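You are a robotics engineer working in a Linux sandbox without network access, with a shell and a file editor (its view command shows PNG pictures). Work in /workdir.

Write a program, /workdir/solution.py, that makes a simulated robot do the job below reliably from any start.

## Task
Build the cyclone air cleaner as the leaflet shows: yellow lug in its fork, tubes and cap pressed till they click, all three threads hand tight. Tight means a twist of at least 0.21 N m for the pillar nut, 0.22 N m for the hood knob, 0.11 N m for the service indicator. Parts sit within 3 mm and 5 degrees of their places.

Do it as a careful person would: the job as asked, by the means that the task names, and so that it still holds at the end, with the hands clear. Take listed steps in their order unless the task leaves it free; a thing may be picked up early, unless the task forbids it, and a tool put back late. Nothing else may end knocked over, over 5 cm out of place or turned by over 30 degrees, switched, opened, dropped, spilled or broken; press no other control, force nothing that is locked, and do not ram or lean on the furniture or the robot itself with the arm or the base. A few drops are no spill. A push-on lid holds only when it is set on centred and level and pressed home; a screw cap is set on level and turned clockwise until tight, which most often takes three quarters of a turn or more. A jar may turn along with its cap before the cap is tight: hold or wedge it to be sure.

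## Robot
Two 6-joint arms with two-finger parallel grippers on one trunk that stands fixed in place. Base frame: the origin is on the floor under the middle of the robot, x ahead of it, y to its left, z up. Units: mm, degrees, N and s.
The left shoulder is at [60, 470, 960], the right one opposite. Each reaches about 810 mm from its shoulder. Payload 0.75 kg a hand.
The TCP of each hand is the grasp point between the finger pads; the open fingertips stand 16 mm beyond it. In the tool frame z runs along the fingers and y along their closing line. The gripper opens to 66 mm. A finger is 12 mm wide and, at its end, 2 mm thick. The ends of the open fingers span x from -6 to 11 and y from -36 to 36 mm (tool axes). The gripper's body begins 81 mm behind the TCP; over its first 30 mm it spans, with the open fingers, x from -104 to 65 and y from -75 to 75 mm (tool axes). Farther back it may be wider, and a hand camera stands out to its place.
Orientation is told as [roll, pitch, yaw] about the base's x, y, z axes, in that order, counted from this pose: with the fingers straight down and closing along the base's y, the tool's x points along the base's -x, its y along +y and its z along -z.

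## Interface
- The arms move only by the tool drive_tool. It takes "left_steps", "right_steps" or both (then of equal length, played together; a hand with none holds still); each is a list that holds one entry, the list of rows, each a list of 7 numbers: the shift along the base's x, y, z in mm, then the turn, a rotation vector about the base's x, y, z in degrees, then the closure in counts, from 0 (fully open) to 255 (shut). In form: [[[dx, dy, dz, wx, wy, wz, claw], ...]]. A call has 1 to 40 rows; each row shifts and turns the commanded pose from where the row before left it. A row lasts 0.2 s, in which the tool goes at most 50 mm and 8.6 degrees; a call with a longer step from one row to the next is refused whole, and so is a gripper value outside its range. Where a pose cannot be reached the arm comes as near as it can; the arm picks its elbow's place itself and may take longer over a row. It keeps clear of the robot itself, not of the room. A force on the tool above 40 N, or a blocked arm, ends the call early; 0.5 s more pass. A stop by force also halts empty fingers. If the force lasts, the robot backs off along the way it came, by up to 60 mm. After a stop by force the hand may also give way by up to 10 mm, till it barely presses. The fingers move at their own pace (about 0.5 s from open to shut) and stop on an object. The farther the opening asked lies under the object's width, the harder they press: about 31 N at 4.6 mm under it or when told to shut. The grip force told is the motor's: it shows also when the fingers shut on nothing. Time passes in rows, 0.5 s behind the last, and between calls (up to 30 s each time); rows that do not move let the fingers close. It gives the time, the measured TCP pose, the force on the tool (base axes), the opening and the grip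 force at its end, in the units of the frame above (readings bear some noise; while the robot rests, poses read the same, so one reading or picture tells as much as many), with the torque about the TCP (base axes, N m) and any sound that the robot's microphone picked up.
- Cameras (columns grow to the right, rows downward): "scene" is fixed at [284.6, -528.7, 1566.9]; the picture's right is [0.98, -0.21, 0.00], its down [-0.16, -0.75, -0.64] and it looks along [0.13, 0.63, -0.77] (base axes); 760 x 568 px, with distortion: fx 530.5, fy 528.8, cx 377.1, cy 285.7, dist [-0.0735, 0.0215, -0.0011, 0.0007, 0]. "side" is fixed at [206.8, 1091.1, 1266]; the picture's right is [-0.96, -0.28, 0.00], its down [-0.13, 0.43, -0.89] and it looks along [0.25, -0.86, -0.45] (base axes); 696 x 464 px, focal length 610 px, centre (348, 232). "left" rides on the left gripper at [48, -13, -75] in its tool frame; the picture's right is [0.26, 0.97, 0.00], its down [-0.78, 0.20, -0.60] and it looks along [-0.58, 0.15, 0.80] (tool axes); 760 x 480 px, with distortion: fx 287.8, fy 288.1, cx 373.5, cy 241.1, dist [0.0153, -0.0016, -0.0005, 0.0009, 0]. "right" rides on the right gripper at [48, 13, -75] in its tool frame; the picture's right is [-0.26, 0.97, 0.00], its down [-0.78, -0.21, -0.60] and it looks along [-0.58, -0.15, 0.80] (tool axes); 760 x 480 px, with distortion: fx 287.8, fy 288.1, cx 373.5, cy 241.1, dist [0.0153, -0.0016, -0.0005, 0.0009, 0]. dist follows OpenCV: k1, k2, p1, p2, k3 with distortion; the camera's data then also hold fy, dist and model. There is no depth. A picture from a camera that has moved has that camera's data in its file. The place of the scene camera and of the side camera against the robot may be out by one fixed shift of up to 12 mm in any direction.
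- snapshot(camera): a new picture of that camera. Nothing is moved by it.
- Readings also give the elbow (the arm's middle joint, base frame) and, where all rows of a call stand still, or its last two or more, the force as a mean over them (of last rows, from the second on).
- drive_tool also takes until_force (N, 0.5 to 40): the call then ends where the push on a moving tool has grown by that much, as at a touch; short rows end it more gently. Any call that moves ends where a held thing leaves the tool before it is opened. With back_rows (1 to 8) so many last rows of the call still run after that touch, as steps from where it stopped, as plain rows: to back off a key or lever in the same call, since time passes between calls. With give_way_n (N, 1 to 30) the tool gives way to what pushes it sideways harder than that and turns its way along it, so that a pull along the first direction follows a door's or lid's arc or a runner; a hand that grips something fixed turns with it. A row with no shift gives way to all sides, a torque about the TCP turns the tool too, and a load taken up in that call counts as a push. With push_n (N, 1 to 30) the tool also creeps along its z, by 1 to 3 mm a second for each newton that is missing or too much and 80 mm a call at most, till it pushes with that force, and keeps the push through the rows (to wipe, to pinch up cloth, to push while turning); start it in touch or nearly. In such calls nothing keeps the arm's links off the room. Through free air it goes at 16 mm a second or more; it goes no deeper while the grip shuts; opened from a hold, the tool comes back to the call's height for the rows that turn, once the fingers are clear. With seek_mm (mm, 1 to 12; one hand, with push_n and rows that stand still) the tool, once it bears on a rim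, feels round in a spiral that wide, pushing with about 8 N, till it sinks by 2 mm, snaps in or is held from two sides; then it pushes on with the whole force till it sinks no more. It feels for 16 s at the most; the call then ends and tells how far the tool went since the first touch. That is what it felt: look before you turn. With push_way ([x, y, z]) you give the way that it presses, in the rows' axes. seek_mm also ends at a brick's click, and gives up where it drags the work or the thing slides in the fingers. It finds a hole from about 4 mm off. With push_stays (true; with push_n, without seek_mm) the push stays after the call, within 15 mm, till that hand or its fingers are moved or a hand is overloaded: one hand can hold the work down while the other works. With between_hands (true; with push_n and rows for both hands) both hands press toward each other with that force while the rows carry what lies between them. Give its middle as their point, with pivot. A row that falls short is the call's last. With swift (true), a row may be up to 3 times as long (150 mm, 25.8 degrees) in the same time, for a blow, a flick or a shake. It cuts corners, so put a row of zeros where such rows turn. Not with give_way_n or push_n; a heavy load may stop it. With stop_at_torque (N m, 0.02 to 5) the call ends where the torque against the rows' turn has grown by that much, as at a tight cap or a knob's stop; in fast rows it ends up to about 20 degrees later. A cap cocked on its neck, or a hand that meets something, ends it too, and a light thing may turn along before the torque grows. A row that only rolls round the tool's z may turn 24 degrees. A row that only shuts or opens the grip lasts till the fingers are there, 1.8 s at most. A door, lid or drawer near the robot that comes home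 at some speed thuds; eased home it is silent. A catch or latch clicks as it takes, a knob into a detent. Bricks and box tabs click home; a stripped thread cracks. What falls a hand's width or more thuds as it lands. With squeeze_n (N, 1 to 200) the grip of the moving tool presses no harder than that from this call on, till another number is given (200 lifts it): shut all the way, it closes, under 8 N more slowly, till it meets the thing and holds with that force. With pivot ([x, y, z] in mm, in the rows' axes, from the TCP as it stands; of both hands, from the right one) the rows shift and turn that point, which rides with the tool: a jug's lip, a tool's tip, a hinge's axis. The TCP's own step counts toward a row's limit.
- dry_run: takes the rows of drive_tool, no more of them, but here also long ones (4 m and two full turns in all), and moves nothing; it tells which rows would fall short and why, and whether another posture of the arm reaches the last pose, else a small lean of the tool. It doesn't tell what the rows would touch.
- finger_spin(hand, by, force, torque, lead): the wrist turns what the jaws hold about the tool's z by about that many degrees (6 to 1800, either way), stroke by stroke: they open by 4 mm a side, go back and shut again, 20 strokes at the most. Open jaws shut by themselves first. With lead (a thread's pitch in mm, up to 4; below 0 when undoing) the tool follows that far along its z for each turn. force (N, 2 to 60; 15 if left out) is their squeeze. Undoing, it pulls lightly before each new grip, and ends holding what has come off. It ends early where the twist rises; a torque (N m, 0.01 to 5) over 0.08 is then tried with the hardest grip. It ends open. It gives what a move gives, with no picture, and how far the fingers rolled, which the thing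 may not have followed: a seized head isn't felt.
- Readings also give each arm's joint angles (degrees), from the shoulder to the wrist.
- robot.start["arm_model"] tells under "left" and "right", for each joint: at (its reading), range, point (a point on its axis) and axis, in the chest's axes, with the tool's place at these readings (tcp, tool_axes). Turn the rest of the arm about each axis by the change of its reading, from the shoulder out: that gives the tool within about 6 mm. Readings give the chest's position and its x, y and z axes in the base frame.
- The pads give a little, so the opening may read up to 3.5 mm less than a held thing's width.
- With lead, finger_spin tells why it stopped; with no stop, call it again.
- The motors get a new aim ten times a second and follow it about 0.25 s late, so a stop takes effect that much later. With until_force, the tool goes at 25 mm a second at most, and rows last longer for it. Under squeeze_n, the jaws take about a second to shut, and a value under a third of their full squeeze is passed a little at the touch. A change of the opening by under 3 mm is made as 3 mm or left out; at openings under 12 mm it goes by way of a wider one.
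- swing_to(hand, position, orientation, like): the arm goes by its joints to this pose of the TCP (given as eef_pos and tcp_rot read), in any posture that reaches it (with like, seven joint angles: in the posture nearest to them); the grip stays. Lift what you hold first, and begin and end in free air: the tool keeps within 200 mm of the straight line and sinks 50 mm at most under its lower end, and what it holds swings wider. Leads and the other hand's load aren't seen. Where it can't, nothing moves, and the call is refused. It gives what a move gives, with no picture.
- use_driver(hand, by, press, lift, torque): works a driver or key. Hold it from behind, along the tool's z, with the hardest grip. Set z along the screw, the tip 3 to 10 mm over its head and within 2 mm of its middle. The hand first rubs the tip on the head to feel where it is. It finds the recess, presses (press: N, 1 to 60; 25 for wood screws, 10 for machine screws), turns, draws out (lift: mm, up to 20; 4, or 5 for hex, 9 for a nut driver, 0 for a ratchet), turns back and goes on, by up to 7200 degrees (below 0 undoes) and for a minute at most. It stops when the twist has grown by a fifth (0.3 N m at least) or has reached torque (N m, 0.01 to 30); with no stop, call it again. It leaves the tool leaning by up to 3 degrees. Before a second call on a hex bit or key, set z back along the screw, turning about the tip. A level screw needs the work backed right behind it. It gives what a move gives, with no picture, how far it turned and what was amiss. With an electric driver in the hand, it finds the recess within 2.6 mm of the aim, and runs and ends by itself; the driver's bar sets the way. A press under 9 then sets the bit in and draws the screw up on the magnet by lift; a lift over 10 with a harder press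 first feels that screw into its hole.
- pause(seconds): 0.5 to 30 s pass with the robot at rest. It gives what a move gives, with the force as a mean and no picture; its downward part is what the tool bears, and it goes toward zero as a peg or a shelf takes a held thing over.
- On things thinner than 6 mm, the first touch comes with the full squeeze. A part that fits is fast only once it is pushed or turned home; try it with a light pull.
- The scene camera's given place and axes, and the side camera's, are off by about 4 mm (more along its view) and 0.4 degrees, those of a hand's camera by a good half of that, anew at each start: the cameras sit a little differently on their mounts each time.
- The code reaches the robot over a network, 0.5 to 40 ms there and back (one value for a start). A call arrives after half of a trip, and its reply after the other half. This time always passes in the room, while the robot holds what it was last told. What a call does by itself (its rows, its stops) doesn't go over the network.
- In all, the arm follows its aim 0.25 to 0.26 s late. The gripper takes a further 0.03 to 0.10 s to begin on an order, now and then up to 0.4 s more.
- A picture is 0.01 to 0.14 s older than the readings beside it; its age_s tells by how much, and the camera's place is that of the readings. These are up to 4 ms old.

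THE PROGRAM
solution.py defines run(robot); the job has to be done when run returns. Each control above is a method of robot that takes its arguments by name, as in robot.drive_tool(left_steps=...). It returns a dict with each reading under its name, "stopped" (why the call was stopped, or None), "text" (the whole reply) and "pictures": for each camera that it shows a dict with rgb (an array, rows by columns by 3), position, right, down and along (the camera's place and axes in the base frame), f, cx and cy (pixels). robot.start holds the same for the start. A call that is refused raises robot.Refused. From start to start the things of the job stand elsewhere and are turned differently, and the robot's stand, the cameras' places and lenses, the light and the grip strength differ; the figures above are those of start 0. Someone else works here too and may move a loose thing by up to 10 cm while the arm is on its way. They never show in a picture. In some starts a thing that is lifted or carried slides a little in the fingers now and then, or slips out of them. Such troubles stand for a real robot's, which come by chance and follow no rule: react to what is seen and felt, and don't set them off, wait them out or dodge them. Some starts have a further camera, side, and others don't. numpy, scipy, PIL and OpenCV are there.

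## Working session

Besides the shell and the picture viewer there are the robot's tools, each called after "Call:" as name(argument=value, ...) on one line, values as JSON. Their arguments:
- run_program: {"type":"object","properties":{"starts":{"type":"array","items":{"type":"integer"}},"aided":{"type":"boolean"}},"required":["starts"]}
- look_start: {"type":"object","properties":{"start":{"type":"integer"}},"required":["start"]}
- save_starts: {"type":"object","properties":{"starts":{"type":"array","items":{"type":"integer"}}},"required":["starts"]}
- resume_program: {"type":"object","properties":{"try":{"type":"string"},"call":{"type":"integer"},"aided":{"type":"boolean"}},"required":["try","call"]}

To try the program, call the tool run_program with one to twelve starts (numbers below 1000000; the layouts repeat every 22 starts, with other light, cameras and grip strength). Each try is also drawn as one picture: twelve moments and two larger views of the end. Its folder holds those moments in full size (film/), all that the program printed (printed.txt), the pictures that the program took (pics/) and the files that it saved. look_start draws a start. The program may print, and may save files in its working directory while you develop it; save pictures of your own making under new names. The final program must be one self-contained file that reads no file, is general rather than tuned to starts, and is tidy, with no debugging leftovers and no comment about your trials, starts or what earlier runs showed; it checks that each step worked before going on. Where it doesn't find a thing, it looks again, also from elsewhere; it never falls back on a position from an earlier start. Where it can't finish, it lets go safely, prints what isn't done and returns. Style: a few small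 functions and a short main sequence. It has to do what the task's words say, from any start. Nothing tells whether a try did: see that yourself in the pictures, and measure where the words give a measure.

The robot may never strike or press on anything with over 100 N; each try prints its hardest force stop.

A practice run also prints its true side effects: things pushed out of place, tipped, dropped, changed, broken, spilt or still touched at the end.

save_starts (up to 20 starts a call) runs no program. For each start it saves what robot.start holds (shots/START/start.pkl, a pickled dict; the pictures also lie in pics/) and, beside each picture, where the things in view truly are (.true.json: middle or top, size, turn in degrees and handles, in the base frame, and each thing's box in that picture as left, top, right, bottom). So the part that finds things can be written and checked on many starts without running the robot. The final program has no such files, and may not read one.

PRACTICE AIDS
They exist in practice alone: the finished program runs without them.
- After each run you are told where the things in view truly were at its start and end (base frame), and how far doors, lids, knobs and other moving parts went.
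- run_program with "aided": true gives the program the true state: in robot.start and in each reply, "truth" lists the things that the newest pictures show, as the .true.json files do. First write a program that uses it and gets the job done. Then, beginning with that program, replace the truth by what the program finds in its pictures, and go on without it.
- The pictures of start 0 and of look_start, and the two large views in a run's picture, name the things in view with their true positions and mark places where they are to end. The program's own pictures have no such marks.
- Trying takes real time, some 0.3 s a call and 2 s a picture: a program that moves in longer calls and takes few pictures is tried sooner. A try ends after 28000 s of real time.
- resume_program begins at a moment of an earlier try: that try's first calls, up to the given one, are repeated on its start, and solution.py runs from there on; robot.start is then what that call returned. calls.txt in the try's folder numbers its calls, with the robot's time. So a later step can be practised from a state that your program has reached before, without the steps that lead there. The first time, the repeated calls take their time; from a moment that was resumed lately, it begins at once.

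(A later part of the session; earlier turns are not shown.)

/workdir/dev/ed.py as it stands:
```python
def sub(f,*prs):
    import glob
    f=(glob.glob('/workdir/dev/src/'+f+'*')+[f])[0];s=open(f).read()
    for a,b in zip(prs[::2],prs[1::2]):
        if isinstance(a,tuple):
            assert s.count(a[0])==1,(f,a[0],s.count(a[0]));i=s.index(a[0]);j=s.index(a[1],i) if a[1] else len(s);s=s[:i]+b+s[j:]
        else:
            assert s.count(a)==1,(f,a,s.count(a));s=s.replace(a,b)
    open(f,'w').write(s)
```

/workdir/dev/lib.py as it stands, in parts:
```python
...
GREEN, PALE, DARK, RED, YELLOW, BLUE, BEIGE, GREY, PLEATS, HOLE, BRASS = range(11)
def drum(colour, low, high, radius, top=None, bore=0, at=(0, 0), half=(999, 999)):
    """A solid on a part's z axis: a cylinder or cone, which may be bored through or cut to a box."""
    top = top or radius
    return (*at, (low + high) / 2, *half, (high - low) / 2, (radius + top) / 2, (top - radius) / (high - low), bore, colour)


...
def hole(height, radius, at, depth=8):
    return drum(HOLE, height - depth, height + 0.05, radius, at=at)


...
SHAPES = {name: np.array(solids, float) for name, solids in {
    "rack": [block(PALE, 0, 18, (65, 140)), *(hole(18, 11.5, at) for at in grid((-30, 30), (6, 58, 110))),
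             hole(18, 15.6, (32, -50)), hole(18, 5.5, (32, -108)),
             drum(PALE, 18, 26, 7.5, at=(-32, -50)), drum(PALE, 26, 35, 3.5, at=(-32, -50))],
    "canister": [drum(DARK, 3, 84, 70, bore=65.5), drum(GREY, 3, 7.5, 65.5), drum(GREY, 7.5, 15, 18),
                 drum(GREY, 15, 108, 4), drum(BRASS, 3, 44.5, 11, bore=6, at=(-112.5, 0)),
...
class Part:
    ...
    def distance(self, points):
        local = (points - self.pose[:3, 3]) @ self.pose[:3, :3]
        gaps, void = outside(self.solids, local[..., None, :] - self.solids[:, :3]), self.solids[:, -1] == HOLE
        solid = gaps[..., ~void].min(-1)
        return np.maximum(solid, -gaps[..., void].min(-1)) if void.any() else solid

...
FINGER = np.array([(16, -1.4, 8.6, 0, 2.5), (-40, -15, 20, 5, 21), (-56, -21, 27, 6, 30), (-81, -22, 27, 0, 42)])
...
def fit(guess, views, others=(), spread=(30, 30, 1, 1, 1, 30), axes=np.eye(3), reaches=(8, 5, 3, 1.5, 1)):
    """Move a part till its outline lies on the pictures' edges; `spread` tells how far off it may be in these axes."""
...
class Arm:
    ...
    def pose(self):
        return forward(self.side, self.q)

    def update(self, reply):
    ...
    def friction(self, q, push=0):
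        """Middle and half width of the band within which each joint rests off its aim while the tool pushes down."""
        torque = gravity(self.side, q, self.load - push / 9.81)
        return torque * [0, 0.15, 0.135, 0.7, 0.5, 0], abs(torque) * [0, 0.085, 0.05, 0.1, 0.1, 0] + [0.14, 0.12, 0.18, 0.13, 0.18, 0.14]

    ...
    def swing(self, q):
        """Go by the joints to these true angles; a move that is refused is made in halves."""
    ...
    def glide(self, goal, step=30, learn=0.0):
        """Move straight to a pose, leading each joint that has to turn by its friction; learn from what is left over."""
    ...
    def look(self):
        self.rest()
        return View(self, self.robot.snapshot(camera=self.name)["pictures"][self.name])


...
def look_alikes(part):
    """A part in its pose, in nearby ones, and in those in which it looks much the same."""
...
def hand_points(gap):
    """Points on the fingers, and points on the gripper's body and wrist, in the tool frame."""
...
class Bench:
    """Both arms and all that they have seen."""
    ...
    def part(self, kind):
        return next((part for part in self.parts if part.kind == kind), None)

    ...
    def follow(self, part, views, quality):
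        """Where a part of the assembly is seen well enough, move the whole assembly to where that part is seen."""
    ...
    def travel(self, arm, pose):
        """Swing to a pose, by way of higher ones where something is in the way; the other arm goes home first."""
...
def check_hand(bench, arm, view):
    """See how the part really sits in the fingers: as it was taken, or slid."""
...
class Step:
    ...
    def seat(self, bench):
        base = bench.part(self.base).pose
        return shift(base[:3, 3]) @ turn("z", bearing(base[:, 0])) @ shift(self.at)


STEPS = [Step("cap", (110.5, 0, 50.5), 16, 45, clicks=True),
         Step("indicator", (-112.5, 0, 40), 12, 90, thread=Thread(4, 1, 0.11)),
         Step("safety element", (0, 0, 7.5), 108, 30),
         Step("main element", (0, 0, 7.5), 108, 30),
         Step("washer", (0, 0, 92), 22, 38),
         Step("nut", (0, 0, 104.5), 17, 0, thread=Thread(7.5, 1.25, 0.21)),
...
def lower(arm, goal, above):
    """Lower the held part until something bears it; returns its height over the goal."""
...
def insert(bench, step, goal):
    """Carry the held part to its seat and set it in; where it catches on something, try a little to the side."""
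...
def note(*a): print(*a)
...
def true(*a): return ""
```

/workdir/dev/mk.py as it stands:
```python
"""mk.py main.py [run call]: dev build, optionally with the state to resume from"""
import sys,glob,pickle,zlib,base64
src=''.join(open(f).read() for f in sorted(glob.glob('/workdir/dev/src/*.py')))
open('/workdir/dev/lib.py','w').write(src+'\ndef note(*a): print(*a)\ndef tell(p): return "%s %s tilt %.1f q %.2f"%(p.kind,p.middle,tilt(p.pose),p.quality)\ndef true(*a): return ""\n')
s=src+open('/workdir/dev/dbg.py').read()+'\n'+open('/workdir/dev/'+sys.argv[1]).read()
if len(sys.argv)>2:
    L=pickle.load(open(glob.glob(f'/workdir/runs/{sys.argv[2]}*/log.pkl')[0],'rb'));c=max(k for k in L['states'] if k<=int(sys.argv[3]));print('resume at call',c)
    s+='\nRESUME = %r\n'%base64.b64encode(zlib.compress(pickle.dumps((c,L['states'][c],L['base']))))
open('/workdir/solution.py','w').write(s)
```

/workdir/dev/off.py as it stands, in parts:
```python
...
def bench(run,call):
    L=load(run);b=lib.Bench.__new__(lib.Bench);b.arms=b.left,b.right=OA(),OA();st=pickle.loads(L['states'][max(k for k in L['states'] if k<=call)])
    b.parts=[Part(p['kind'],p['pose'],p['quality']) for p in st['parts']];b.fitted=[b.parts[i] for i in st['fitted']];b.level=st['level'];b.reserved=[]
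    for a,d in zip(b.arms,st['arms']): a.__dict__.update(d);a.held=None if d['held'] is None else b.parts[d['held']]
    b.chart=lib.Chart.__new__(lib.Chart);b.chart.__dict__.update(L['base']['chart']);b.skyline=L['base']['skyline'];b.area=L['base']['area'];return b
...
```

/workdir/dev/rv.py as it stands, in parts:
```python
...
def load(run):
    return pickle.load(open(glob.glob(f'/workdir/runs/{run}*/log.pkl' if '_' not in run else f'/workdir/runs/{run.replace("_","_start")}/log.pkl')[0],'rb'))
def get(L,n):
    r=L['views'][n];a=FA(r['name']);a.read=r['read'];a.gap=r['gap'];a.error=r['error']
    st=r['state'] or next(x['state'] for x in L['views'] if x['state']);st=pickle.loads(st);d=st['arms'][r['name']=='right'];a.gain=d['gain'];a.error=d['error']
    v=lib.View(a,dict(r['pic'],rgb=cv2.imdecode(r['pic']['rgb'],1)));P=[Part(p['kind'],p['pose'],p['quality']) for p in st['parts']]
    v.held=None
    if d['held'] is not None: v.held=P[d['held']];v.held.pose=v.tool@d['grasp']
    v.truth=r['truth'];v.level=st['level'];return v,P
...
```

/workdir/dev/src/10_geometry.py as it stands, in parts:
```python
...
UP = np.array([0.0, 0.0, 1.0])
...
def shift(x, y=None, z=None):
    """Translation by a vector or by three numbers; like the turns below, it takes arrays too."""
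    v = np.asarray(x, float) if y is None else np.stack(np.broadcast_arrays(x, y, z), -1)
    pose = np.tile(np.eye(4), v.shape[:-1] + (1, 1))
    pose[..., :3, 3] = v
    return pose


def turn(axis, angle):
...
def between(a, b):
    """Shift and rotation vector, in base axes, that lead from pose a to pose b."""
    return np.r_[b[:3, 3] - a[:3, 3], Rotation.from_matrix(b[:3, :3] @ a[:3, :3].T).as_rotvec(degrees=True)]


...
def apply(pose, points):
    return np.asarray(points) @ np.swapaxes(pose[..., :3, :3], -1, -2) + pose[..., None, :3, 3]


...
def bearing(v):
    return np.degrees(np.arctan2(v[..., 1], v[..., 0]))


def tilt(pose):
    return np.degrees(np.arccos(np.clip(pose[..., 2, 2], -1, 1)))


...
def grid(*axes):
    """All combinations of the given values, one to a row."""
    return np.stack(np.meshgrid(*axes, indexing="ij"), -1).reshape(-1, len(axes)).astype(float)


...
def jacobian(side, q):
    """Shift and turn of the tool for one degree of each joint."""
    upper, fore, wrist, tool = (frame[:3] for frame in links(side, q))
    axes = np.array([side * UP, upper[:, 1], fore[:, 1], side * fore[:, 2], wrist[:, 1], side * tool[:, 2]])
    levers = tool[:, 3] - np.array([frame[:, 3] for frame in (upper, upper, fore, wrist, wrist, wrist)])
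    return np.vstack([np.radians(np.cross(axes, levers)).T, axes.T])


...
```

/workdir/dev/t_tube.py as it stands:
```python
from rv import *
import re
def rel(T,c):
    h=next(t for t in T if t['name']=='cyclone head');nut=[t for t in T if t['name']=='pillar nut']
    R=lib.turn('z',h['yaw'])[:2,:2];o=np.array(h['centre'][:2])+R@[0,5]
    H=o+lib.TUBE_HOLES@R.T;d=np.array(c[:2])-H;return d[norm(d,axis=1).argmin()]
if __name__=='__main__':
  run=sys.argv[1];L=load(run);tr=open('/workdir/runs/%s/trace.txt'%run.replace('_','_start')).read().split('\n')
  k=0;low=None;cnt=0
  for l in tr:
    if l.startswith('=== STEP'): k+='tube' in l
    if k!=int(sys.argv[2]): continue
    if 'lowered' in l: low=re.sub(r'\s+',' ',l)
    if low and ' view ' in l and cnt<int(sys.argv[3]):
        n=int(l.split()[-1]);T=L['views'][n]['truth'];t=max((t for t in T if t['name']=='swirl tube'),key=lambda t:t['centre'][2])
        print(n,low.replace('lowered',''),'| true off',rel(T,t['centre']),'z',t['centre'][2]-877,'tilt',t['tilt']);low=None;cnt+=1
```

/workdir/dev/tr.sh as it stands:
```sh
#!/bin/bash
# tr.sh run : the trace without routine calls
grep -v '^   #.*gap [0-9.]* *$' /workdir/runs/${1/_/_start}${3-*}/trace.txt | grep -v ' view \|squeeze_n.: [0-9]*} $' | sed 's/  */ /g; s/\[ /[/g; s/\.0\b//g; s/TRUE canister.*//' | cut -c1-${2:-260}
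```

View /workdir/v/a.png

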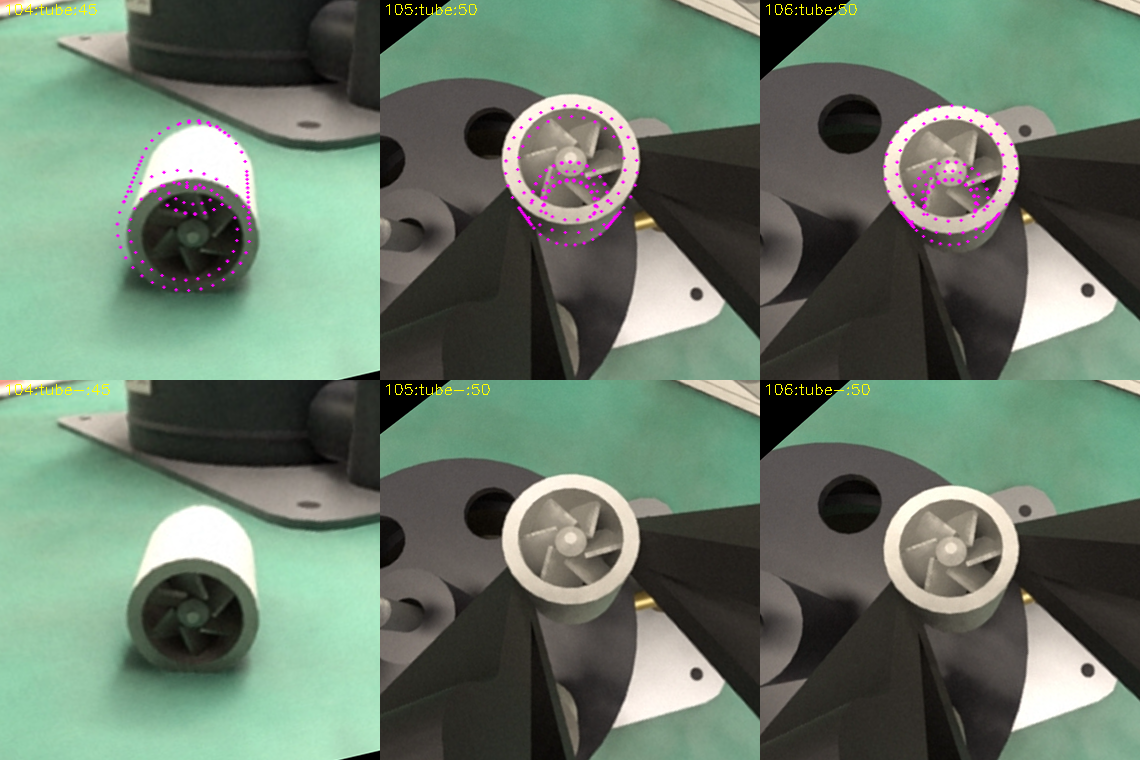

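```bash
cd /workdir/dev; export OMP_NUM_THREADS=1 OPENBLAS_NUM_THREADS=1; grep -l seek_mm ../runs/*/trace.txt | head -3; cat > t_flip.py <<'E'
from rv import *
import re
if sys.argv[1]=='new':
    from lib import drum,hole,PALE,HOLE
    lib.SHAPES['tube']=np.array([drum(PALE,0,1.3,9.7,11),drum(PALE,1.3,12,11),drum(PALE,12,46,13.5),hole(46,10.3,(0,0)),drum(HOLE,-.05,8,8.2)],float)
for s in (6,7,9,10,11,12,13,14):
    run='045_%d'%s;L=load(run);tr=open('/workdir/runs/%s/trace.txt'%run.replace('_','_start')).read().split('\n');out=[];first=True
    for i,l in enumerate(tr):
        hov='hover' in l and 'TRUE tube' in l;hand=l.startswith('in hand') and ' tube ' in l and first
        if hov: first=True
        if not(hov or hand) or len(out)>19: continue
        if hand: first=False
        n=int(tr[i-1].split()[-1]);v,P=get(L,n);p=v.held or min([p for p in P if p.kind=='tube'],key=lambda p:norm(p.middle-apply(v.tool,[0,0,60])[0]));O=[o for o in P if o is not p]
        q=[lib.fit(t,[v],O,(4,4,2,4,4,8),reaches=(6,4,2,1,1)).quality for t in lib.look_alikes(p)[:3]]
        out.append('%s%d/%d%s'%('' if hov else 'h',100*q[0],100*max(q[1:]),'*'*int(max(q[1:])>q[0])))
    print(s,*out)
E
python t_flip.py old > /tmp/o1 & python t_flip.py new > /tmp/o2; wait; cat /tmp/o1; echo; cat /tmp/o2
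```

```text
../runs/013_start0/trace.txt
6 61/37 h56/33 57/30 h47/35 49/22 h40/35 55/19 h60/31 64/43 h50/31 60/33 h44/32 61/43 h73/32 59/32 h45/35 57/27 h45/25 52/30 h34/16
7 52/34 h46/27 52/26 h41/32 45/25 h46/28 64/32 h53/43 56/28 h46/24 64/27 h50/33 36/52* h27/46* 39/61* h45/66* 53/54* h37/60* 27/21 18/27*
9 41/23 h55/42 59/37 h41/28 60/43 h50/20 65/33 h46/34 53/27 h48/36 30/23 h55/31 53/27 62/34 h50/32 53/23 h41/35 32/41* h29/46* 41/43*
10 51/31 h52/22 52/28 h42/22 50/25 h54/35 67/30 h59/40 57/32 h35/39* 35/27 h49/28 31/28 h41/33 44/21 h46/30 60/25 h46/31 32/35* h26/42*
11 64/32 h57/23 63/41 h46/24 44/31 h42/33 48/27 h43/37 50/24 h51/33 53/32 h55/34 48/33 h40/33 61/28 h58/28 56/32 h46/32 48/39 h48/36
12 60/32 h57/25 57/30 h44/34 60/29 h60/30 67/34 h51/21 51/32 h31/34* 71/35 h61/30 38/24 h51/28 60/35 h41/35 63/31 h53/32 59/37 h40/31
13 65/29 h47/33 57/27 h57/44 64/33 h49/34 54/36 h59/27 35/24 h38/50* 43/33 h40/32 57/37 h51/31 51/23 h39/32 57/30 h45/32 60/30 h44/34
14 45/22 h49/27 53/27 h53/38 59/30 h41/22 50/30 h41/31 56/29 h54/27 56/31 h43/35 52/22 h52/23 60/25 h51/30 62/37 h65/31 64/32 h44/33

6 61/38 h57/32 65/32 h69/38 51/23 h35/27 58/31 h67/29 66/41 h52/29 67/36 h69/42 61/33 h73/33 61/34 h42/30 62/31 h56/29 47/32 h34/16
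7 52/32 h46/27 54/32 h36/32 49/28 h56/29 66/35 h67/42 59/30 h54/24 67/30 h64/35 38/56* h30/49* 40/63* h42/71* 47/58* h44/51* 27/23 19/25*
9 47/26 h70/43 59/34 h45/26 60/32 h50/20 70/35 h68/37 59/31 h63/36 41/19 h58/32 60/29 64/34 h53/36 57/26 h62/33 32/41* h29/46* 36/57*
10 51/29 h50/20 56/33 h40/30 51/26 h67/35 67/46 h59/34 63/35 h66/39 34/26 h49/29 53/35 h62/30 51/24 h57/31 63/33 h64/32 35/39* h26/44*
11 62/33 h61/24 73/42 h53/24 69/38 h59/33 57/34 h68/39 53/29 h66/32 52/32 h54/35 58/33 h68/31 62/29 h64/32 64/36 h68/35 56/33 h53/35
12 59/35 h63/24 65/35 h67/33 64/33 h71/30 67/35 h48/21 55/34 h28/36* 73/39 h67/25 57/26 h58/32 69/38 h67/44 65/35 h62/29 68/42 h66/35
13 69/32 h62/34 61/30 h72/43 68/37 h70/43 55/36 h59/28 54/33 h58/46 67/41 h55/32 59/38 h55/29 56/26 h61/29 51/33 h55/33 64/33 h66/33
14 48/25 h56/23 58/32 h65/38 57/30 h41/22 57/35 h65/42 58/33 h61/26 67/33 h67/35 52/27 h56/24 62/32 h64/26 62/37 h64/31 68/40 h65/42
```

```bash
cd /workdir/dev; export OMP_NUM_THREADS=1 OPENBLAS_NUM_THREADS=1; grep -h seek_mm ../runs/013_start0/trace.txt | sed 's/  */ /g' | cut -c1-420; cat > /tmp/e.py <<'E'
import sys; sys.path.insert(0,'/workdir/dev')
from ed import sub
sub('20',('    "tube": [drum','}.items()'),'''    "tube": [drum(PALE, 0, 1.3, 9.7, 11), drum(PALE, 1.3, 12, 11), drum(PALE, 12, 46, 13.5),
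             hole(46, 10.3, (0, 0)), drum(HOLE, -0.05, 8, 8.2)],
''')
E
python /tmp/e.py; cat > x_seek.py <<'E'
def main(b):
    arm = b.left; step = STEPS[len(b.fitted)]
    arm.swing(arm.q)
    goal = step.seat(b) @ turn('z', 62 - bearing(step.seat(b)[:, 0]))
    b.travel(arm, shift(43 * UP) @ goal @ inv(arm.grasp))
    v = arm.look(); check_hand(b, arm, v); b.follow(b.part('head'), [v], 0.42)
    goal = step.seat(b) @ turn('z', 62 - bearing(step.seat(b)[:, 0]))
    for x, y in ((0, 0), (2.5, 0), (-2.5, 0), (0, 3), (0, -3), (3, 3), (-3, -3)):
        h = lower(arm, shift(x, y, 0) @ goal, 18)
        if h > 3.5:
            arm.update(arm.robot.drive_tool(left_steps=[[[0, 0, 0, 0, 0, 0, arm.claw]] * 3], push_n=8, seek_mm=6, push_way=[0, 0, -1]))
            note('SEEK', x, y, between(goal, arm.pose @ arm.grasp), arm.force, arm.gap, arm.heard)
            arm.swing(arm.q)
        if 'snap' in arm.heard: break
        arm.glide(shift(0, 0, 20 - (arm.pose @ arm.grasp - goal)[2, 3]) @ arm.pose, 5)
        check_hand(b, arm, arm.look()); note(true('head'))
E
grep -B3 "view 105" ../runs/045_start13/trace.txt | cut -c1-60; n=$(grep "view 105" ../runs/045_start13/trace.txt | tr -d '#' | awk '{print $1-3}'); python mk.py x_seek.py 045_start13 $n
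```

```text
 #153 212s drive l 10 [0. 0. 0.] p [595.5 408.9 807.3] F [-1. 1. 9.] Mz -0.04 gap 47.1 {'push_n': 28, 'seek_mm': 4} {'the left tool went since the first touch': [0.6, -0.4, -0.8]}
   #909 1113s drive l 5 [ 0.9  1.9 65.6] p [507.7 627.6 814.
   #910 1116s swing l p [ 532.8  358.3 1197.2] F [-4.  2. -4
   #911 1118s swing l p [552.4 347.7 927.6] F [ 4. -3. -0.] 
   #913 view 105
resume at call 910
```

Call:
resume_program(try="045_start13", call=910, aided=true)

```text
start 13: the program ran to its end; ended at 1294 s after 69 calls; force stops 1, the hardest at 40 N; side effects: cy tube is still touched; picture: runs/046_start13/film.png
truly, at the start (base frame, mm): cleaner canister middle [600.0, 209.0, 794.0], turned 129.0 degrees; safety element middle [365.0, 405.0, 769.0], turned -82.0 degrees; main element middle [405.0, 604.0, 782.0], turned -167.0 degrees; sealing washer middle [383.0, -150.0, 768.0], turned -90.0 degrees; cyclone head middle [640.0, 574.0, 786.0], turned -27.0 degrees; rain hood middle [597.0, -67.0, 758.0], turned -90.0 degrees; pillar nut middle [412.0, -303.0, 751.0], turned -171.0 degrees; hood knob middle [318.0, -30.0, 751.0], turned 39.0 degrees; service indicator middle [352.0, -276.0, 754.0], turned 12.0 degrees; transit cap middle [522.0, -240.0, 747.0], turned -65.0 degrees; swirl tube middle [316.0, 54.0, 752.0], turned -89.0 degrees; swirl tube middle [597.0, -272.0, 752.0], turned 110.0 degrees; swirl tube middle [401.0, 127.0, 752.0], turned 134.0 degrees; swirl tube middle [409.0, 294.0, 752.0], turned 116.0 degrees; swirl tube middle [623.0, -193.0, 753.0], turned -72.0 degrees; swirl tube middle [391.0, 53.0, 752.0], turned -86.0 degrees
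truly, at the end (base frame, mm): cleaner canister middle [534.0, 391.0, 794.0], turned 133.0 degrees; safety element middle [533.0, 389.0, 777.0], turned -73.0 degrees; main element middle [533.0, 388.0, 790.0], turned 166.0 degrees; sealing washer middle [532.0, 389.0, 834.0], turned 92.0 degrees; cyclone head middle [537.0, 392.0, 864.0], turned 133.0 degrees; rain hood middle [598.0, -67.0, 758.0], turned -90.0 degrees; pillar nut middle [532.0, 389.0, 890.0], turned 99.0 degrees; hood knob middle [318.0, -30.0, 751.0], turned 39.0 degrees; service indicator middle [610.0, 307.0, 799.0], turned -153.0 degrees; transit cap middle [457.0, 469.0, 798.0], turned 58.0 degrees; swirl tube middle [487.0, 378.0, 877.0], turned -69.0 degrees; swirl tube middle [597.0, -272.0, 752.0], turned 110.0 degrees; swirl tube middle [501.0, 423.0, 877.0], turned 96.0 degrees; swirl tube middle [519.0, 343.0, 878.0], turned -51.0 degrees; swirl tube middle [623.0, -193.0, 753.0], turned -72.0 degrees; swirl tube middle [568.0, 354.0, 897.0], turned -106.0 degrees
```

```bash
cd /workdir/dev; ./tr.sh 046_13 330 | sed 's/in hand q.*tube \[/   hand [/; s/{.push_n[^}]*}//; s/drive l.*gap//' | grep -v '^TRUE' | cut -c1-200
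```

```text
   hand [561, 357, 914] yaw -105 tilt 4
 follow head q 0.57 [0.6 -1.1 0.6]
 lowered [2.5 1.5 12.2 0.5 -0.3 -0.7] wanted 6 [-0.3 0.3 6.8] 24
 #919 1144s  23.9  {'the left tool went since the first touch': [-3.8, 2.3, 0.1]}
SEEK 0 0 [-0.7 3.6 12.3 0.5 -0.9 -1.1] [1.4 -0.1 8.9] 23.9 
   hand [559, 358, 896] yaw -106 tilt 1
 lowered [3.1 -0.6 12.4 0.3 -0.8 -0.3] wanted 6 [-2. -0.1 7.6] 24
 #928 1168s  24  {'the left tool went since the first touch': [6.8, 1.3, -0.2]}
SEEK 2.5 0 [12.7 0.7 12.2 0.5 -0.8 -0.3] [-0.1 0.2 9.1] 24 
   hand [573, 355, 897] yaw -105 tilt 0
 lowered [3.9 1.1 14.7 0.6 -0.6 -0.8] wanted 6 [0.8 0.5 9.4] 24
 #938 1194s  24  {'the left tool went since the first touch': [8.3, 0.2, -2.4]}
SEEK -2.5 0 [9.6 1.5 12.2 0.3 -0.6 0.2] [0.1 0.9 9. ] 24 
   hand [570, 356, 897] yaw -105 tilt 0
 lowered [3.3 1.7 12.9 0.8 -0.3 -0.9] wanted 6 [0.9 -0.3 8.1] 24
 #948 1219s  24  {'the left tool went since the first touch': [5.3, -0.2, -0.5]}
SEEK 0 3 [8.9 4.6 12.2 0.4 -0.6 -0.7] [1.3 1.2 9. ] 24 
   hand [569, 359, 897] yaw -106 tilt 0
 lowered [3.7 0.9 15. 0.8 -0.7 -0.9] wanted 6 [-1.9 -0.9 11.9] 24
 #957 1243s  23.9  {'the left tool went since the first touch': [-3.3, 0.6, 0.3]}
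SEEK 0 -3 [0.8 -2. 15.5 0.9 -1. -2.8] [2.2 0.8 9.1] 23.9 
   hand [562, 352, 898] yaw -108 tilt 1
 lowered [2.6 1. 12.3 0.6 -0.5 -0.5] wanted 6 [-0.5 0.4 7.5] 24
 #966 1267s  24  {'the left tool went since the first touch': [6.4, 1.5, 0]}
SEEK 3 3 [12.3 5.5 12.3 0.6 -0.8 -0.3] [1.5 0.3 9.1] 24 
   hand [572, 359, 897] yaw -105 tilt 1
 lowered [4. 1. 15.4 0.4 -0.7 -0.6] wanted 6 [-0.5 -0.7 10.7] 24
 #975 1292s  24  {'the left tool went since the first touch': [7.5, 2.5, -3.3]}
SEEK -3 -3 [8. 0.2 12.1 0.4 -0. -1. ] [0.9 0.6 9.1] 24 
   hand [568, 354, 897] yaw -106 tilt 1
```

```bash
cd /workdir/dev; export OMP_NUM_THREADS=1 OPENBLAS_NUM_THREADS=1; grep -E "#9(3[2-7]|5[2-6]) " ../runs/046_start13/trace.txt | sed 's/  */ /g' | cut -c1-100; python - <<'E'
from off import *
for c in (929,939,958):
    a=bench('046_13',c).left;print(a.q,a.friction(a.q)[1].round(2)*10,'\n',a.slack*10)
print(lib.jacobian(-1,a.q)[:3])
E
```

```text
 #932 view 2
 #933 1172s drive l 3 [-17.7 -1.8 -6.9] p [548. 344.6 904.5] F [ 3. -2. -0.] Mz -0.03 gap 24.0 
 #934 1174s drive l 3 [0.8 4.6 0.6] p [547.8 345.1 904.8] F [ 4. -2. -1.] Mz -0.03 gap 24.0 
 #935 1175s drive l 3 [ -0.8 0.4 -18.5] p [548.4 346.5 901.8] F [ 1. -1. 4.] Mz 0.07 gap 24.0 
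 #936 1176s drive l 3 [-1.2 -2.7 -4.6] p [549.1 346.6 901.2] F [0. 1. 6.] Mz 0.03 gap 24.0 
 #937 1177s drive l 3 [-0. 0. -4.] p [550.6 346.7 900.7] F [1. 0. 9.] Mz 0.0 gap 24.0 
 #952 view 4
 #953 1223s drive l 3 [-12.1 -7.2 -6.5] p [549.8 342.9 903.8] F [ 4. -1. -1.] Mz -0.05 gap 24.0 
 #954 1224s drive l 3 [ 0.8 1.4 -18.1] p [551. 342.8 901.9] F [ 0. -0. 3.] Mz 0.02 gap 24.0 
 #955 1225s drive l 3 [-0. 0. -4.] p [551.9 342.6 901.5] F [0. 0. 6.] Mz 0.02 gap 24.0 
 #956 1226s drive l 3 [-0. 0. -4.] p [552.9 343.4 900.8] F [-2. -1. 12.] Mz 0.1 gap 24.0 
[ 28.99  31.75  84.55 -47.28  64.56 -77.61] [1.4 7.6 3.5 1.7 1.9 1.4] 
 [[ 0.    0.    0.    0.    0.    0.  ]
 [ 0.46  1.04 -0.8   0.74  0.15  0.53]
 [-1.07 -0.61 -1.19  0.51 -0.   -0.07]]
[ 29.15  31.48  85.09 -47.37  64.9  -76.9 ] [1.4 7.5 3.5 1.7 1.9 1.4] 
 [[ 0.    0.    0.    0.    0.    0.  ]
 [ 0.16  1.04  0.03  1.18  0.15  0.19]
 [-1.29 -1.11 -1.19  0.51 -0.25 -0.07]]
[ 30.23  29.06  89.17 -49.29  62.82 -76.48] [1.4 7.3 3.5 1.7 1.9 1.4] 
 [[ 0.    0.    0.    0.    0.    0.  ]
 [ 0.2   1.04 -0.05  1.43  0.16 -0.04]
 [-1.29 -1.21 -1.19  0.51 -0.22 -0.07]]
[[-2.25 -0.81 -4.33 -1.98 -2.18  0.  ]
 [-8.54  0.47  2.52 -1.19  2.67 -0.  ]
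 [ 0.   -8.51 -5.06 -2.07  0.55 -0.  ]]
```

```bash
cd /workdir/dev; export OMP_NUM_THREADS=1 OPENBLAS_NUM_THREADS=1; cat > /tmp/t.py <<'E'
import sys; sys.path.insert(0,'/workdir/dev')
from off import *
from t_tube import rel
import re
for s in (6,7,9,10,11,12,13,14,17,19):
  run='045_%d'%s;L=load(run);tr=open('/workdir/runs/%s/trace.txt'%run.replace('_','_start')).read().split('\n');k=0;out=[];n=None
  for i,l in enumerate(tr):
    if l.startswith('=== STEP'): k+=1;kind=l.split()[2];done=False
    if k and kind=='tube' and not done:
        if l.startswith('in hand'): n=int(tr[i-1].split()[-1]);hl=l
        if 'lowered' in l:
            done=True;v,P=get(L,n);p=v.held;h=[float(x) for x in re.findall(r'-?\d+\.?\d*',l)[:3]]
            b=lib.Bench.__new__(lib.Bench);b.parts=P;seat=lib.STEPS[k-1].seat(b)
            T=v.truth;t=max((t for t in T if t['name']=='swirl tube'),key=lambda t:t['centre'][2])
            tool=shift(seat[:3,3]-p.pose[:3,3])@v.tool
            F=np.vstack([lib.grid(np.linspace(*np.array([np.interp(-z,-lib.FINGER[:,0],c) for c in lib.FINGER[:,1:3].T]),5),np.outer((1,-1),[12+np.interp(-z,-lib.FINGER[:,0],c) for c in lib.FINGER[:,3:].T]).ravel(),[z]) for z in range(16,-80,-2)])
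            O=[o for o in P if o is not p and o.kind in('tube','head','nut')]
            r=[(o.distance(apply(tool,F)).min(),o.distance(apply(tool,lib.hand_points(38)[0])).min(),o.kind[0]) for o in O]
            if t['tilt']<90: out.append('%sL%d t%d r%d/%d%s'%('OK ' if h[2]<3.5 else '**%d '%h[2],tilt(v.tool@lib.DOWN),t['tilt'],*min(r)))
  print(s,*out,sep=' | ')
E
python /tmp/t.py
```

```text
6 | OK L45 t1 r12/12h | OK L75 t1 r11/6h | OK L89 t1 r3/4h | OK L45 t1 r11/11h | **12 L51 t1 r11/11h | **12 L59 t1 r11/11h
7 | **11 L51 t1 r12/12h | **9 L59 t1 r10/8h | OK L59 t1 r10/9h
9 | OK L59 t1 r11/9h | OK L90 t1 r6/8h | OK L51 t1 r4/1t | OK L59 t1 r11/10h | OK L59 t2 r11/11h
10 | OK L51 t1 r10/9h | OK L74 t1 r10/9h | OK L44 t1 r5/2h | **10 L37 t3 r11/11h | OK L59 t1 r10/10h
11 | OK L0 t2 r13/16n | OK L37 t0 r1/4t | OK L60 t1 r12/9h | OK L45 t1 r12/12h | **9 L52 t5 r11/9h | **7 L45 t1 r11/11h
12 | OK L44 t1 r12/12h | OK L74 t1 r10/9h | **11 L74 t2 r12/12h | **7 L51 t2 r12/6t | OK L44 t1 r10/8h | **11 L44 t3 r12/6t
13 | OK L59 t1 r11/10h | **9 L59 t1 r11/10h | OK L51 t0 r11/11h | **10 L37 t3 r-1/0t | OK L52 t3 r12/9h | OK L51 t1 r11/10h
14 | **5 L90 t1 r0/1h | OK L45 t1 r12/7h | **10 L51 t1 r12/12h | OK L75 t0 r12/11h | **10 L51 t1 r11/10h | OK L74 t1 r11/11h
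17 | OK L74 t4 r12/12h | OK L44 t1 r12/8h | **10 L75 t1 r11/10h | OK L51 t1 r12/12h | **9 L51 t3 r10/9h | **11 L45 t3 r12/12h
19 | OK L51 t1 r12/10h | **9 L90 t1 r4/4h | OK L45 t1 r12/12h | OK L51 t1 r10/10h | OK L44 t1 r11/11h | OK L38 t1 r1/3t
```

```bash
cd /workdir/dev; wc -l src/*.py; cat src/10*.py src/20*.py
```

```text
  138 src/10_geometry.py
  137 src/20_shapes.py
  170 src/30_vision.py
  165 src/40_arm.py
   86 src/50_calibrate.py
  177 src/55_find.py
  235 src/60_bench.py
  188 src/70_plan.py
   94 src/75_handle.py
  147 src/77_fetch.py
  259 src/80_job.py
 1796 total
"""Builds the cyclone air cleaner: survey the bench, then fetch, fit and check each part in the leaflet's order.

Lengths are in mm, angles in degrees, and poses are 4x4 matrices in the base frame.
"""
import itertools
from contextlib import suppress
from dataclasses import dataclass, field
from functools import cache, cached_property

import cv2
import numpy as np
from numpy.linalg import inv, norm
from scipy.optimize import least_squares
from scipy.spatial.transform import Rotation

UP = np.array([0.0, 0.0, 1.0])


class Trouble(Exception):
    """A step did not go as it should."""


# ---------------------------------------------------------------- poses

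def shift(x, y=None, z=None):
    """Translation by a vector or by three numbers; like the turns below, it takes arrays too."""
    v = np.asarray(x, float) if y is None else np.stack(np.broadcast_arrays(x, y, z), -1)
    pose = np.tile(np.eye(4), v.shape[:-1] + (1, 1))
    pose[..., :3, 3] = v
    return pose


def turn(axis, angle):
    a = np.radians(angle)
    i, j = {"x": (1, 2), "y": (2, 0), "z": (0, 1)}[axis]
    pose = np.tile(np.eye(4), np.shape(a) + (1, 1))
    pose[..., i, i] = pose[..., j, j] = np.cos(a)
    pose[..., j, i], pose[..., i, j] = np.sin(a), -np.sin(a)
    return pose


def twist(v):
    """The pose of three shifts and a rotation vector."""
    pose = shift(v[:3])
    pose[:3, :3] = cv2.Rodrigues(np.radians(np.array(v[3:], float)))[0]
    return pose


def between(a, b):
    """Shift and rotation vector, in base axes, that lead from pose a to pose b."""
    return np.r_[b[:3, 3] - a[:3, 3], Rotation.from_matrix(b[:3, :3] @ a[:3, :3].T).as_rotvec(degrees=True)]


def moved(pose, step):
    """The pose after such a shift and turn."""
    return shift(pose[:3, 3]) @ twist(step) @ shift(-pose[:3, 3]) @ pose


def apply(pose, points):
    return np.asarray(points) @ np.swapaxes(pose[..., :3, :3], -1, -2) + pose[..., None, :3, 3]


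def unit(v):
    return v / (norm(v, axis=-1, keepdims=True) + 1e-9)


def bearing(v):
    return np.degrees(np.arctan2(v[..., 1], v[..., 0]))


def tilt(pose):
    return np.degrees(np.arccos(np.clip(pose[..., 2, 2], -1, 1)))


def wrap(angle):
    return (angle + 180) % 360 - 180


def grid(*axes):
    """All combinations of the given values, one to a row."""
    return np.stack(np.meshgrid(*axes, indexing="ij"), -1).reshape(-1, len(axes)).astype(float)


# ---------------------------------------------------------------- kinematics (side is -1 for left, 1 for right)

DOWN = turn("y", 180)
UPPER_ARM, FOREARM, HAND = (59.55, 0, 300), 300, 199.8
PAD = np.array([3.6, 0, 11])
REACH = 597
JOINT_LOW, JOINT_HIGH = np.array([[-100, -40, 15, -150, -98, -164], [100, 68.5, 150, 150, 116, 164]])


def shoulder(side):
    return np.array([60.0, -470.0 * side, 960.0])


def links(side, q):
    """Frames of the upper arm, the forearm, the wrist and the tool."""
    q = np.moveaxis(np.asarray(q, float), -1, 0)
    upper = shift(shoulder(side)) @ turn("z", side * q[0]) @ turn("y", q[1])
    fore = upper @ shift(UPPER_ARM) @ turn("y", q[2])
    wrist = fore @ shift(0, 0, FOREARM) @ turn("z", side * q[3]) @ turn("y", q[4])
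    return upper, fore, wrist, wrist @ shift(0, 0, HAND) @ turn("z", side * q[5])


def forward(side, q):
    return links(side, q)[3]


def inverse(side, pose, bend=1, reach=REACH):
    """Joint angles for tool poses, with the wrist bent down (1) or up (-1), and whether the arm can take them."""
    wrist = pose[..., :3, 3] - HAND * pose[..., :3, 2] - shoulder(side)
    far, upper = norm(wrist, axis=-1), norm(UPPER_ARM)
    d = np.clip(far, 100, upper + FOREARM - 0.5)
    kink = np.arctan2(UPPER_ARM[0], UPPER_ARM[2])
    lift = np.arccos((upper ** 2 + d ** 2 - FOREARM ** 2) / (2 * upper * d))
    q2 = np.degrees(np.arctan2(norm(wrist[..., :2], axis=-1), wrist[..., 2]) - lift - kink)
    q3 = np.degrees(np.arccos((d ** 2 - upper ** 2 - FOREARM ** 2) / (2 * upper * FOREARM)) + kink)
    m = turn("y", -q2 - q3) @ turn("z", -bearing(wrist)) @ pose
    q = np.stack([side * bearing(wrist), q2, q3, side * bearing(bend * m[..., :2, 2]), bend * tilt(m),
                  side * bearing(bend * m[..., 2, :2] * [-1, 1])], -1)
    return q, (far < reach) & ((q > JOINT_LOW) & (q < JOINT_HIGH)).all(-1) & (abs(q[..., 4]) > 14)


def jacobian(side, q):
    """Shift and turn of the tool for one degree of each joint."""
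    upper, fore, wrist, tool = (frame[:3] for frame in links(side, q))
    axes = np.array([side * UP, upper[:, 1], fore[:, 1], side * fore[:, 2], wrist[:, 1], side * tool[:, 2]])
    levers = tool[:, 3] - np.array([frame[:, 3] for frame in (upper, upper, fore, wrist, wrist, wrist)])
    return np.vstack([np.radians(np.cross(axes, levers)).T, axes.T])


def outward(side, point, lean=0, roll=0, sway=0):
    """Tool pose at a point, the fingers leaning away from the shoulder and swaying sideways."""
    facing = turn("z", bearing(np.asarray(point) - shoulder(side)))
    return shift(point) @ facing @ turn("x", sway) @ turn("y", -lean) @ turn("z", roll) @ DOWN




# ---------------------------------------------------------------- shapes of the parts

GREEN, PALE, DARK, RED, YELLOW, BLUE, BEIGE, GREY, PLEATS, HOLE, BRASS = range(11)


def drum(colour, low, high, radius, top=None, bore=0, at=(0, 0), half=(999, 999)):
    """A solid on a part's z axis: a cylinder or cone, which may be bored through or cut to a box."""
    top = top or radius
    return (*at, (low + high) / 2, *half, (high - low) / 2, (radius + top) / 2, (top - radius) / (high - low), bore, colour)


def block(colour, low, high, half, at=(0, 0), corner=0):
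    return drum(colour, low, high, norm(half) - corner, at=at, half=half)


def hole(height, radius, at, depth=8):
    return drum(HOLE, height - depth, height + 0.05, radius, at=at)


TUBE_HOLES = apply(turn("z", np.arange(0, 360, 60)), [[46, 0, 0]])[:, 0, :2]
SHAPES = {name: np.array(solids, float) for name, solids in {
    "rack": [block(PALE, 0, 18, (65, 140)), *(hole(18, 11.5, at) for at in grid((-30, 30), (6, 58, 110))),
             hole(18, 15.6, (32, -50)), hole(18, 5.5, (32, -108)),
             drum(PALE, 18, 26, 7.5, at=(-32, -50)), drum(PALE, 26, 35, 3.5, at=(-32, -50))],
    "canister": [drum(DARK, 3, 84, 70, bore=65.5), drum(GREY, 3, 7.5, 65.5), drum(GREY, 7.5, 15, 18),
                 drum(GREY, 15, 108, 4), drum(BRASS, 3, 44.5, 11, bore=6, at=(-112.5, 0)),
                 drum(DARK, 3, 61, 21, at=(110.5, 0)), hole(61, 17, (110.5, 0)), block(GREY, 0, 3, (140, 75), corner=6),
                 *(block(YELLOW, 66, 87, (2.5, 4.5), (x, -76.5)) for x in (-10.5, 10.5))],
    "head": [drum(DARK, 0, 48, 70), drum(DARK, 48, 92, 13, bore=4.5), block(YELLOW, 1, 17, (6, 5), (0, -75)),
             *(hole(48, 11, at) for at in TUBE_HOLES)],
    "main element": [drum(BEIGE, 0, 6, 52), drum(PLEATS, 6, 60, 51), drum(BEIGE, 60, 66, 52), drum(BEIGE, 66, 84, 17, bore=4.5)],
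    "hood": [drum(RED, 0, 18, 82, 62), drum(RED, 18, 36, 18, bore=4.5)],
    "safety element": [drum(BLUE, 0, 5, 26), drum(GREY, 5, 53, 25.5), drum(BLUE, 53, 58, 26, bore=4.5)],
    "cap": [drum(BLUE, 0, 14.7, 24.3)],
    "nut": [drum(BRASS, 0, 18.5, 15, bore=4), drum(GREY, 18.5, 93, 3.5), drum(GREY, 93, 107, 3.9)],
    "indicator": [drum(BRASS, 0, 8.5, 4.5), drum(DARK, 8.5, 20.5, 13.5), drum(YELLOW, 20.5, 33.5, 12.7),
                  drum(RED, 33.5, 38.2, 12.7), drum(DARK, 38.2, 43.2, 13.5), drum(DARK, 43.2, 45.2, 13.5, 11.5),
                  drum(RED, 45.2, 47.2, 5)],
    "washer": [drum(RED, 0, 5, 15, bore=4.7)],
    "knob": [drum(DARK, 0, 19, 18), drum(DARK, 19, 22, 18, 15)],
    "tube": [drum(PALE, 0, 1.3, 9.7, 11), drum(PALE, 1.3, 12, 11), drum(PALE, 12, 46, 13.5),
             hole(46, 10.3, (0, 0)), drum(HOLE, -0.05, 8, 8.2)],
}.items()}


def outside(solids, offsets):
    """How far points, given from each solid's middle, lie outside these solids."""
    half, (radius, slope, bore) = solids[:, 3:6], solids[:, 6:9].T
    beyond, r = abs(offsets) - half, np.hypot(offsets[..., 0], offsets[..., 1])
    wall = (r - radius - slope * offsets[..., 2]) / np.hypot(1, slope)
    return np.maximum.reduce([wall, np.where(bore > 0, bore - r, wall), *np.moveaxis(beyond, -1, 0)])


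@dataclass(eq=False)
class Part:
    """A part, how well it was seen in its pose (zero if it is lost), and the tool poses that have failed to grip it."""
    kind: str
    pose: np.ndarray
    quality: float = 0.0
    misses: tuple = ()

    @property
    def solids(self):
        return SHAPES[self.kind]

    @cached_property
    def height(self):
        return (self.solids[:, 2] + self.solids[:, 5]).max()

    @cached_property
    def radius(self):
        return (norm(self.solids[:, :2], axis=1) + self.solids[:, 6] + abs(self.solids[:, 7]) * self.solids[:, 5]).max()

    @cached_property
    def size(self):
        return np.hypot(self.radius, self.height / 2)

    @property
    def middle(self):
        return self.pose[:3, 3] + self.pose[:3, 2] * self.height / 2

    def distance(self, points):
        local = (points - self.pose[:3, 3]) @ self.pose[:3, :3]
        gaps, void = outside(self.solids, local[..., None, :] - self.solids[:, :3]), self.solids[:, -1] == HOLE
        solid = gaps[..., ~void].min(-1)
        return np.maximum(solid, -gaps[..., void].min(-1)) if void.any() else solid

    def cast(self, eyes, rays):
        """How far each ray goes before it hits the part, and the colour there."""
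        start = ((eyes - self.pose[:3, 3]) @ self.pose[:3, :3])[:, None] - self.solids[:, :3]
        way = (rays @ self.pose[:3, :3])[:, None] + 1e-7
        half, (radius, slope, bore, colour) = self.solids[:, 3:6], self.solids[:, 6:].T
        hits = [((-np.sign(way) * half - start) / way).max(-1)]
        for r, growth, sign in ((radius + slope * start[..., 2], slope * way[..., 2], -1), (bore, 0, 1)):
            a = (way[..., :2] ** 2).sum(-1) - growth ** 2
            b = (way * start)[..., :2].sum(-1) - r * growth
            c = (start[..., :2] ** 2).sum(-1) - r ** 2
            hits.append((sign * np.sqrt(np.maximum(b * b - a * c, 0)) - b) / a)
        hits = np.array(hits)
        hits = np.where((outside(self.solids, start + hits[..., None] * way) < 0.01) & (hits > 0), hits, np.inf).min(0)
        return hits.min(1), colour[hits.argmin(1)]

    def outline(self, eye):
        """Points on the rims and flanks of the part as seen from the eye, and the outline's direction at each."""
        points, tangents = [], []
        eye = apply(inv(self.pose), eye)[0]
        pitch = 2 + self.size / 20
        for x, y, z, hx, hy, hz, radius, slope, bore, _ in self.solids:
            for r, dz in {(radius - slope * hz, -hz), (radius + slope * hz, hz), (bore, -hz), (bore, hz)}:
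                if r > 0:
                    angle = np.linspace(0.1, 0.1 + 2 * np.pi, int(6 * r / pitch) + 9)
                    rim = np.c_[np.clip(r * np.cos(angle), -hx, hx), np.clip(r * np.sin(angle), -hy, hy), 0 * angle]
                    points.append(rim[1:] + [x, y, z + dz])
                    tangents.append(np.roll(rim[1:], -1, 0) - rim[:-1])
            sine = (radius + slope * (eye[2] - z)) / np.hypot(eye[0] - x, eye[1] - y)
            if abs(sine) < 1 and radius < hx and hz > 1.2:
                for angle in np.arctan2(eye[1] - y, eye[0] - x) + np.arccos(sine) * np.array([-1, 1]):
                    out = np.array([np.cos(angle), np.sin(angle), 0])
                    along = np.linspace(-hz, hz, int(2 * hz / pitch) + 3)[1:-1, None]
                    points.append([x, y, z] + radius * out + along * (UP + slope * out))
                    tangents.append(0 * along + UP + slope * out)
        return apply(self.pose, np.vstack(points)), np.vstack(tangents) @ self.pose[:3, :3].T


def cast(parts, eyes, rays):
    """Distance to the first part on each ray and its colour; the bench's colour where there is none."""
    eyes, rays = np.broadcast_arrays(eyes, rays)
    depth, colour = np.full(len(rays), np.inf), np.full(len(rays), GREEN)
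    for part in parts:
        k = np.flatnonzero(norm(np.cross(part.middle - eyes, rays), axis=1) < part.size)
        if len(k):
            far, shade = part.cast(eyes[k], rays[k])
            colour[k] = np.where(far < depth[k], shade, colour[k])
            depth[k] = np.minimum(far, depth[k])
    return depth, colour
```

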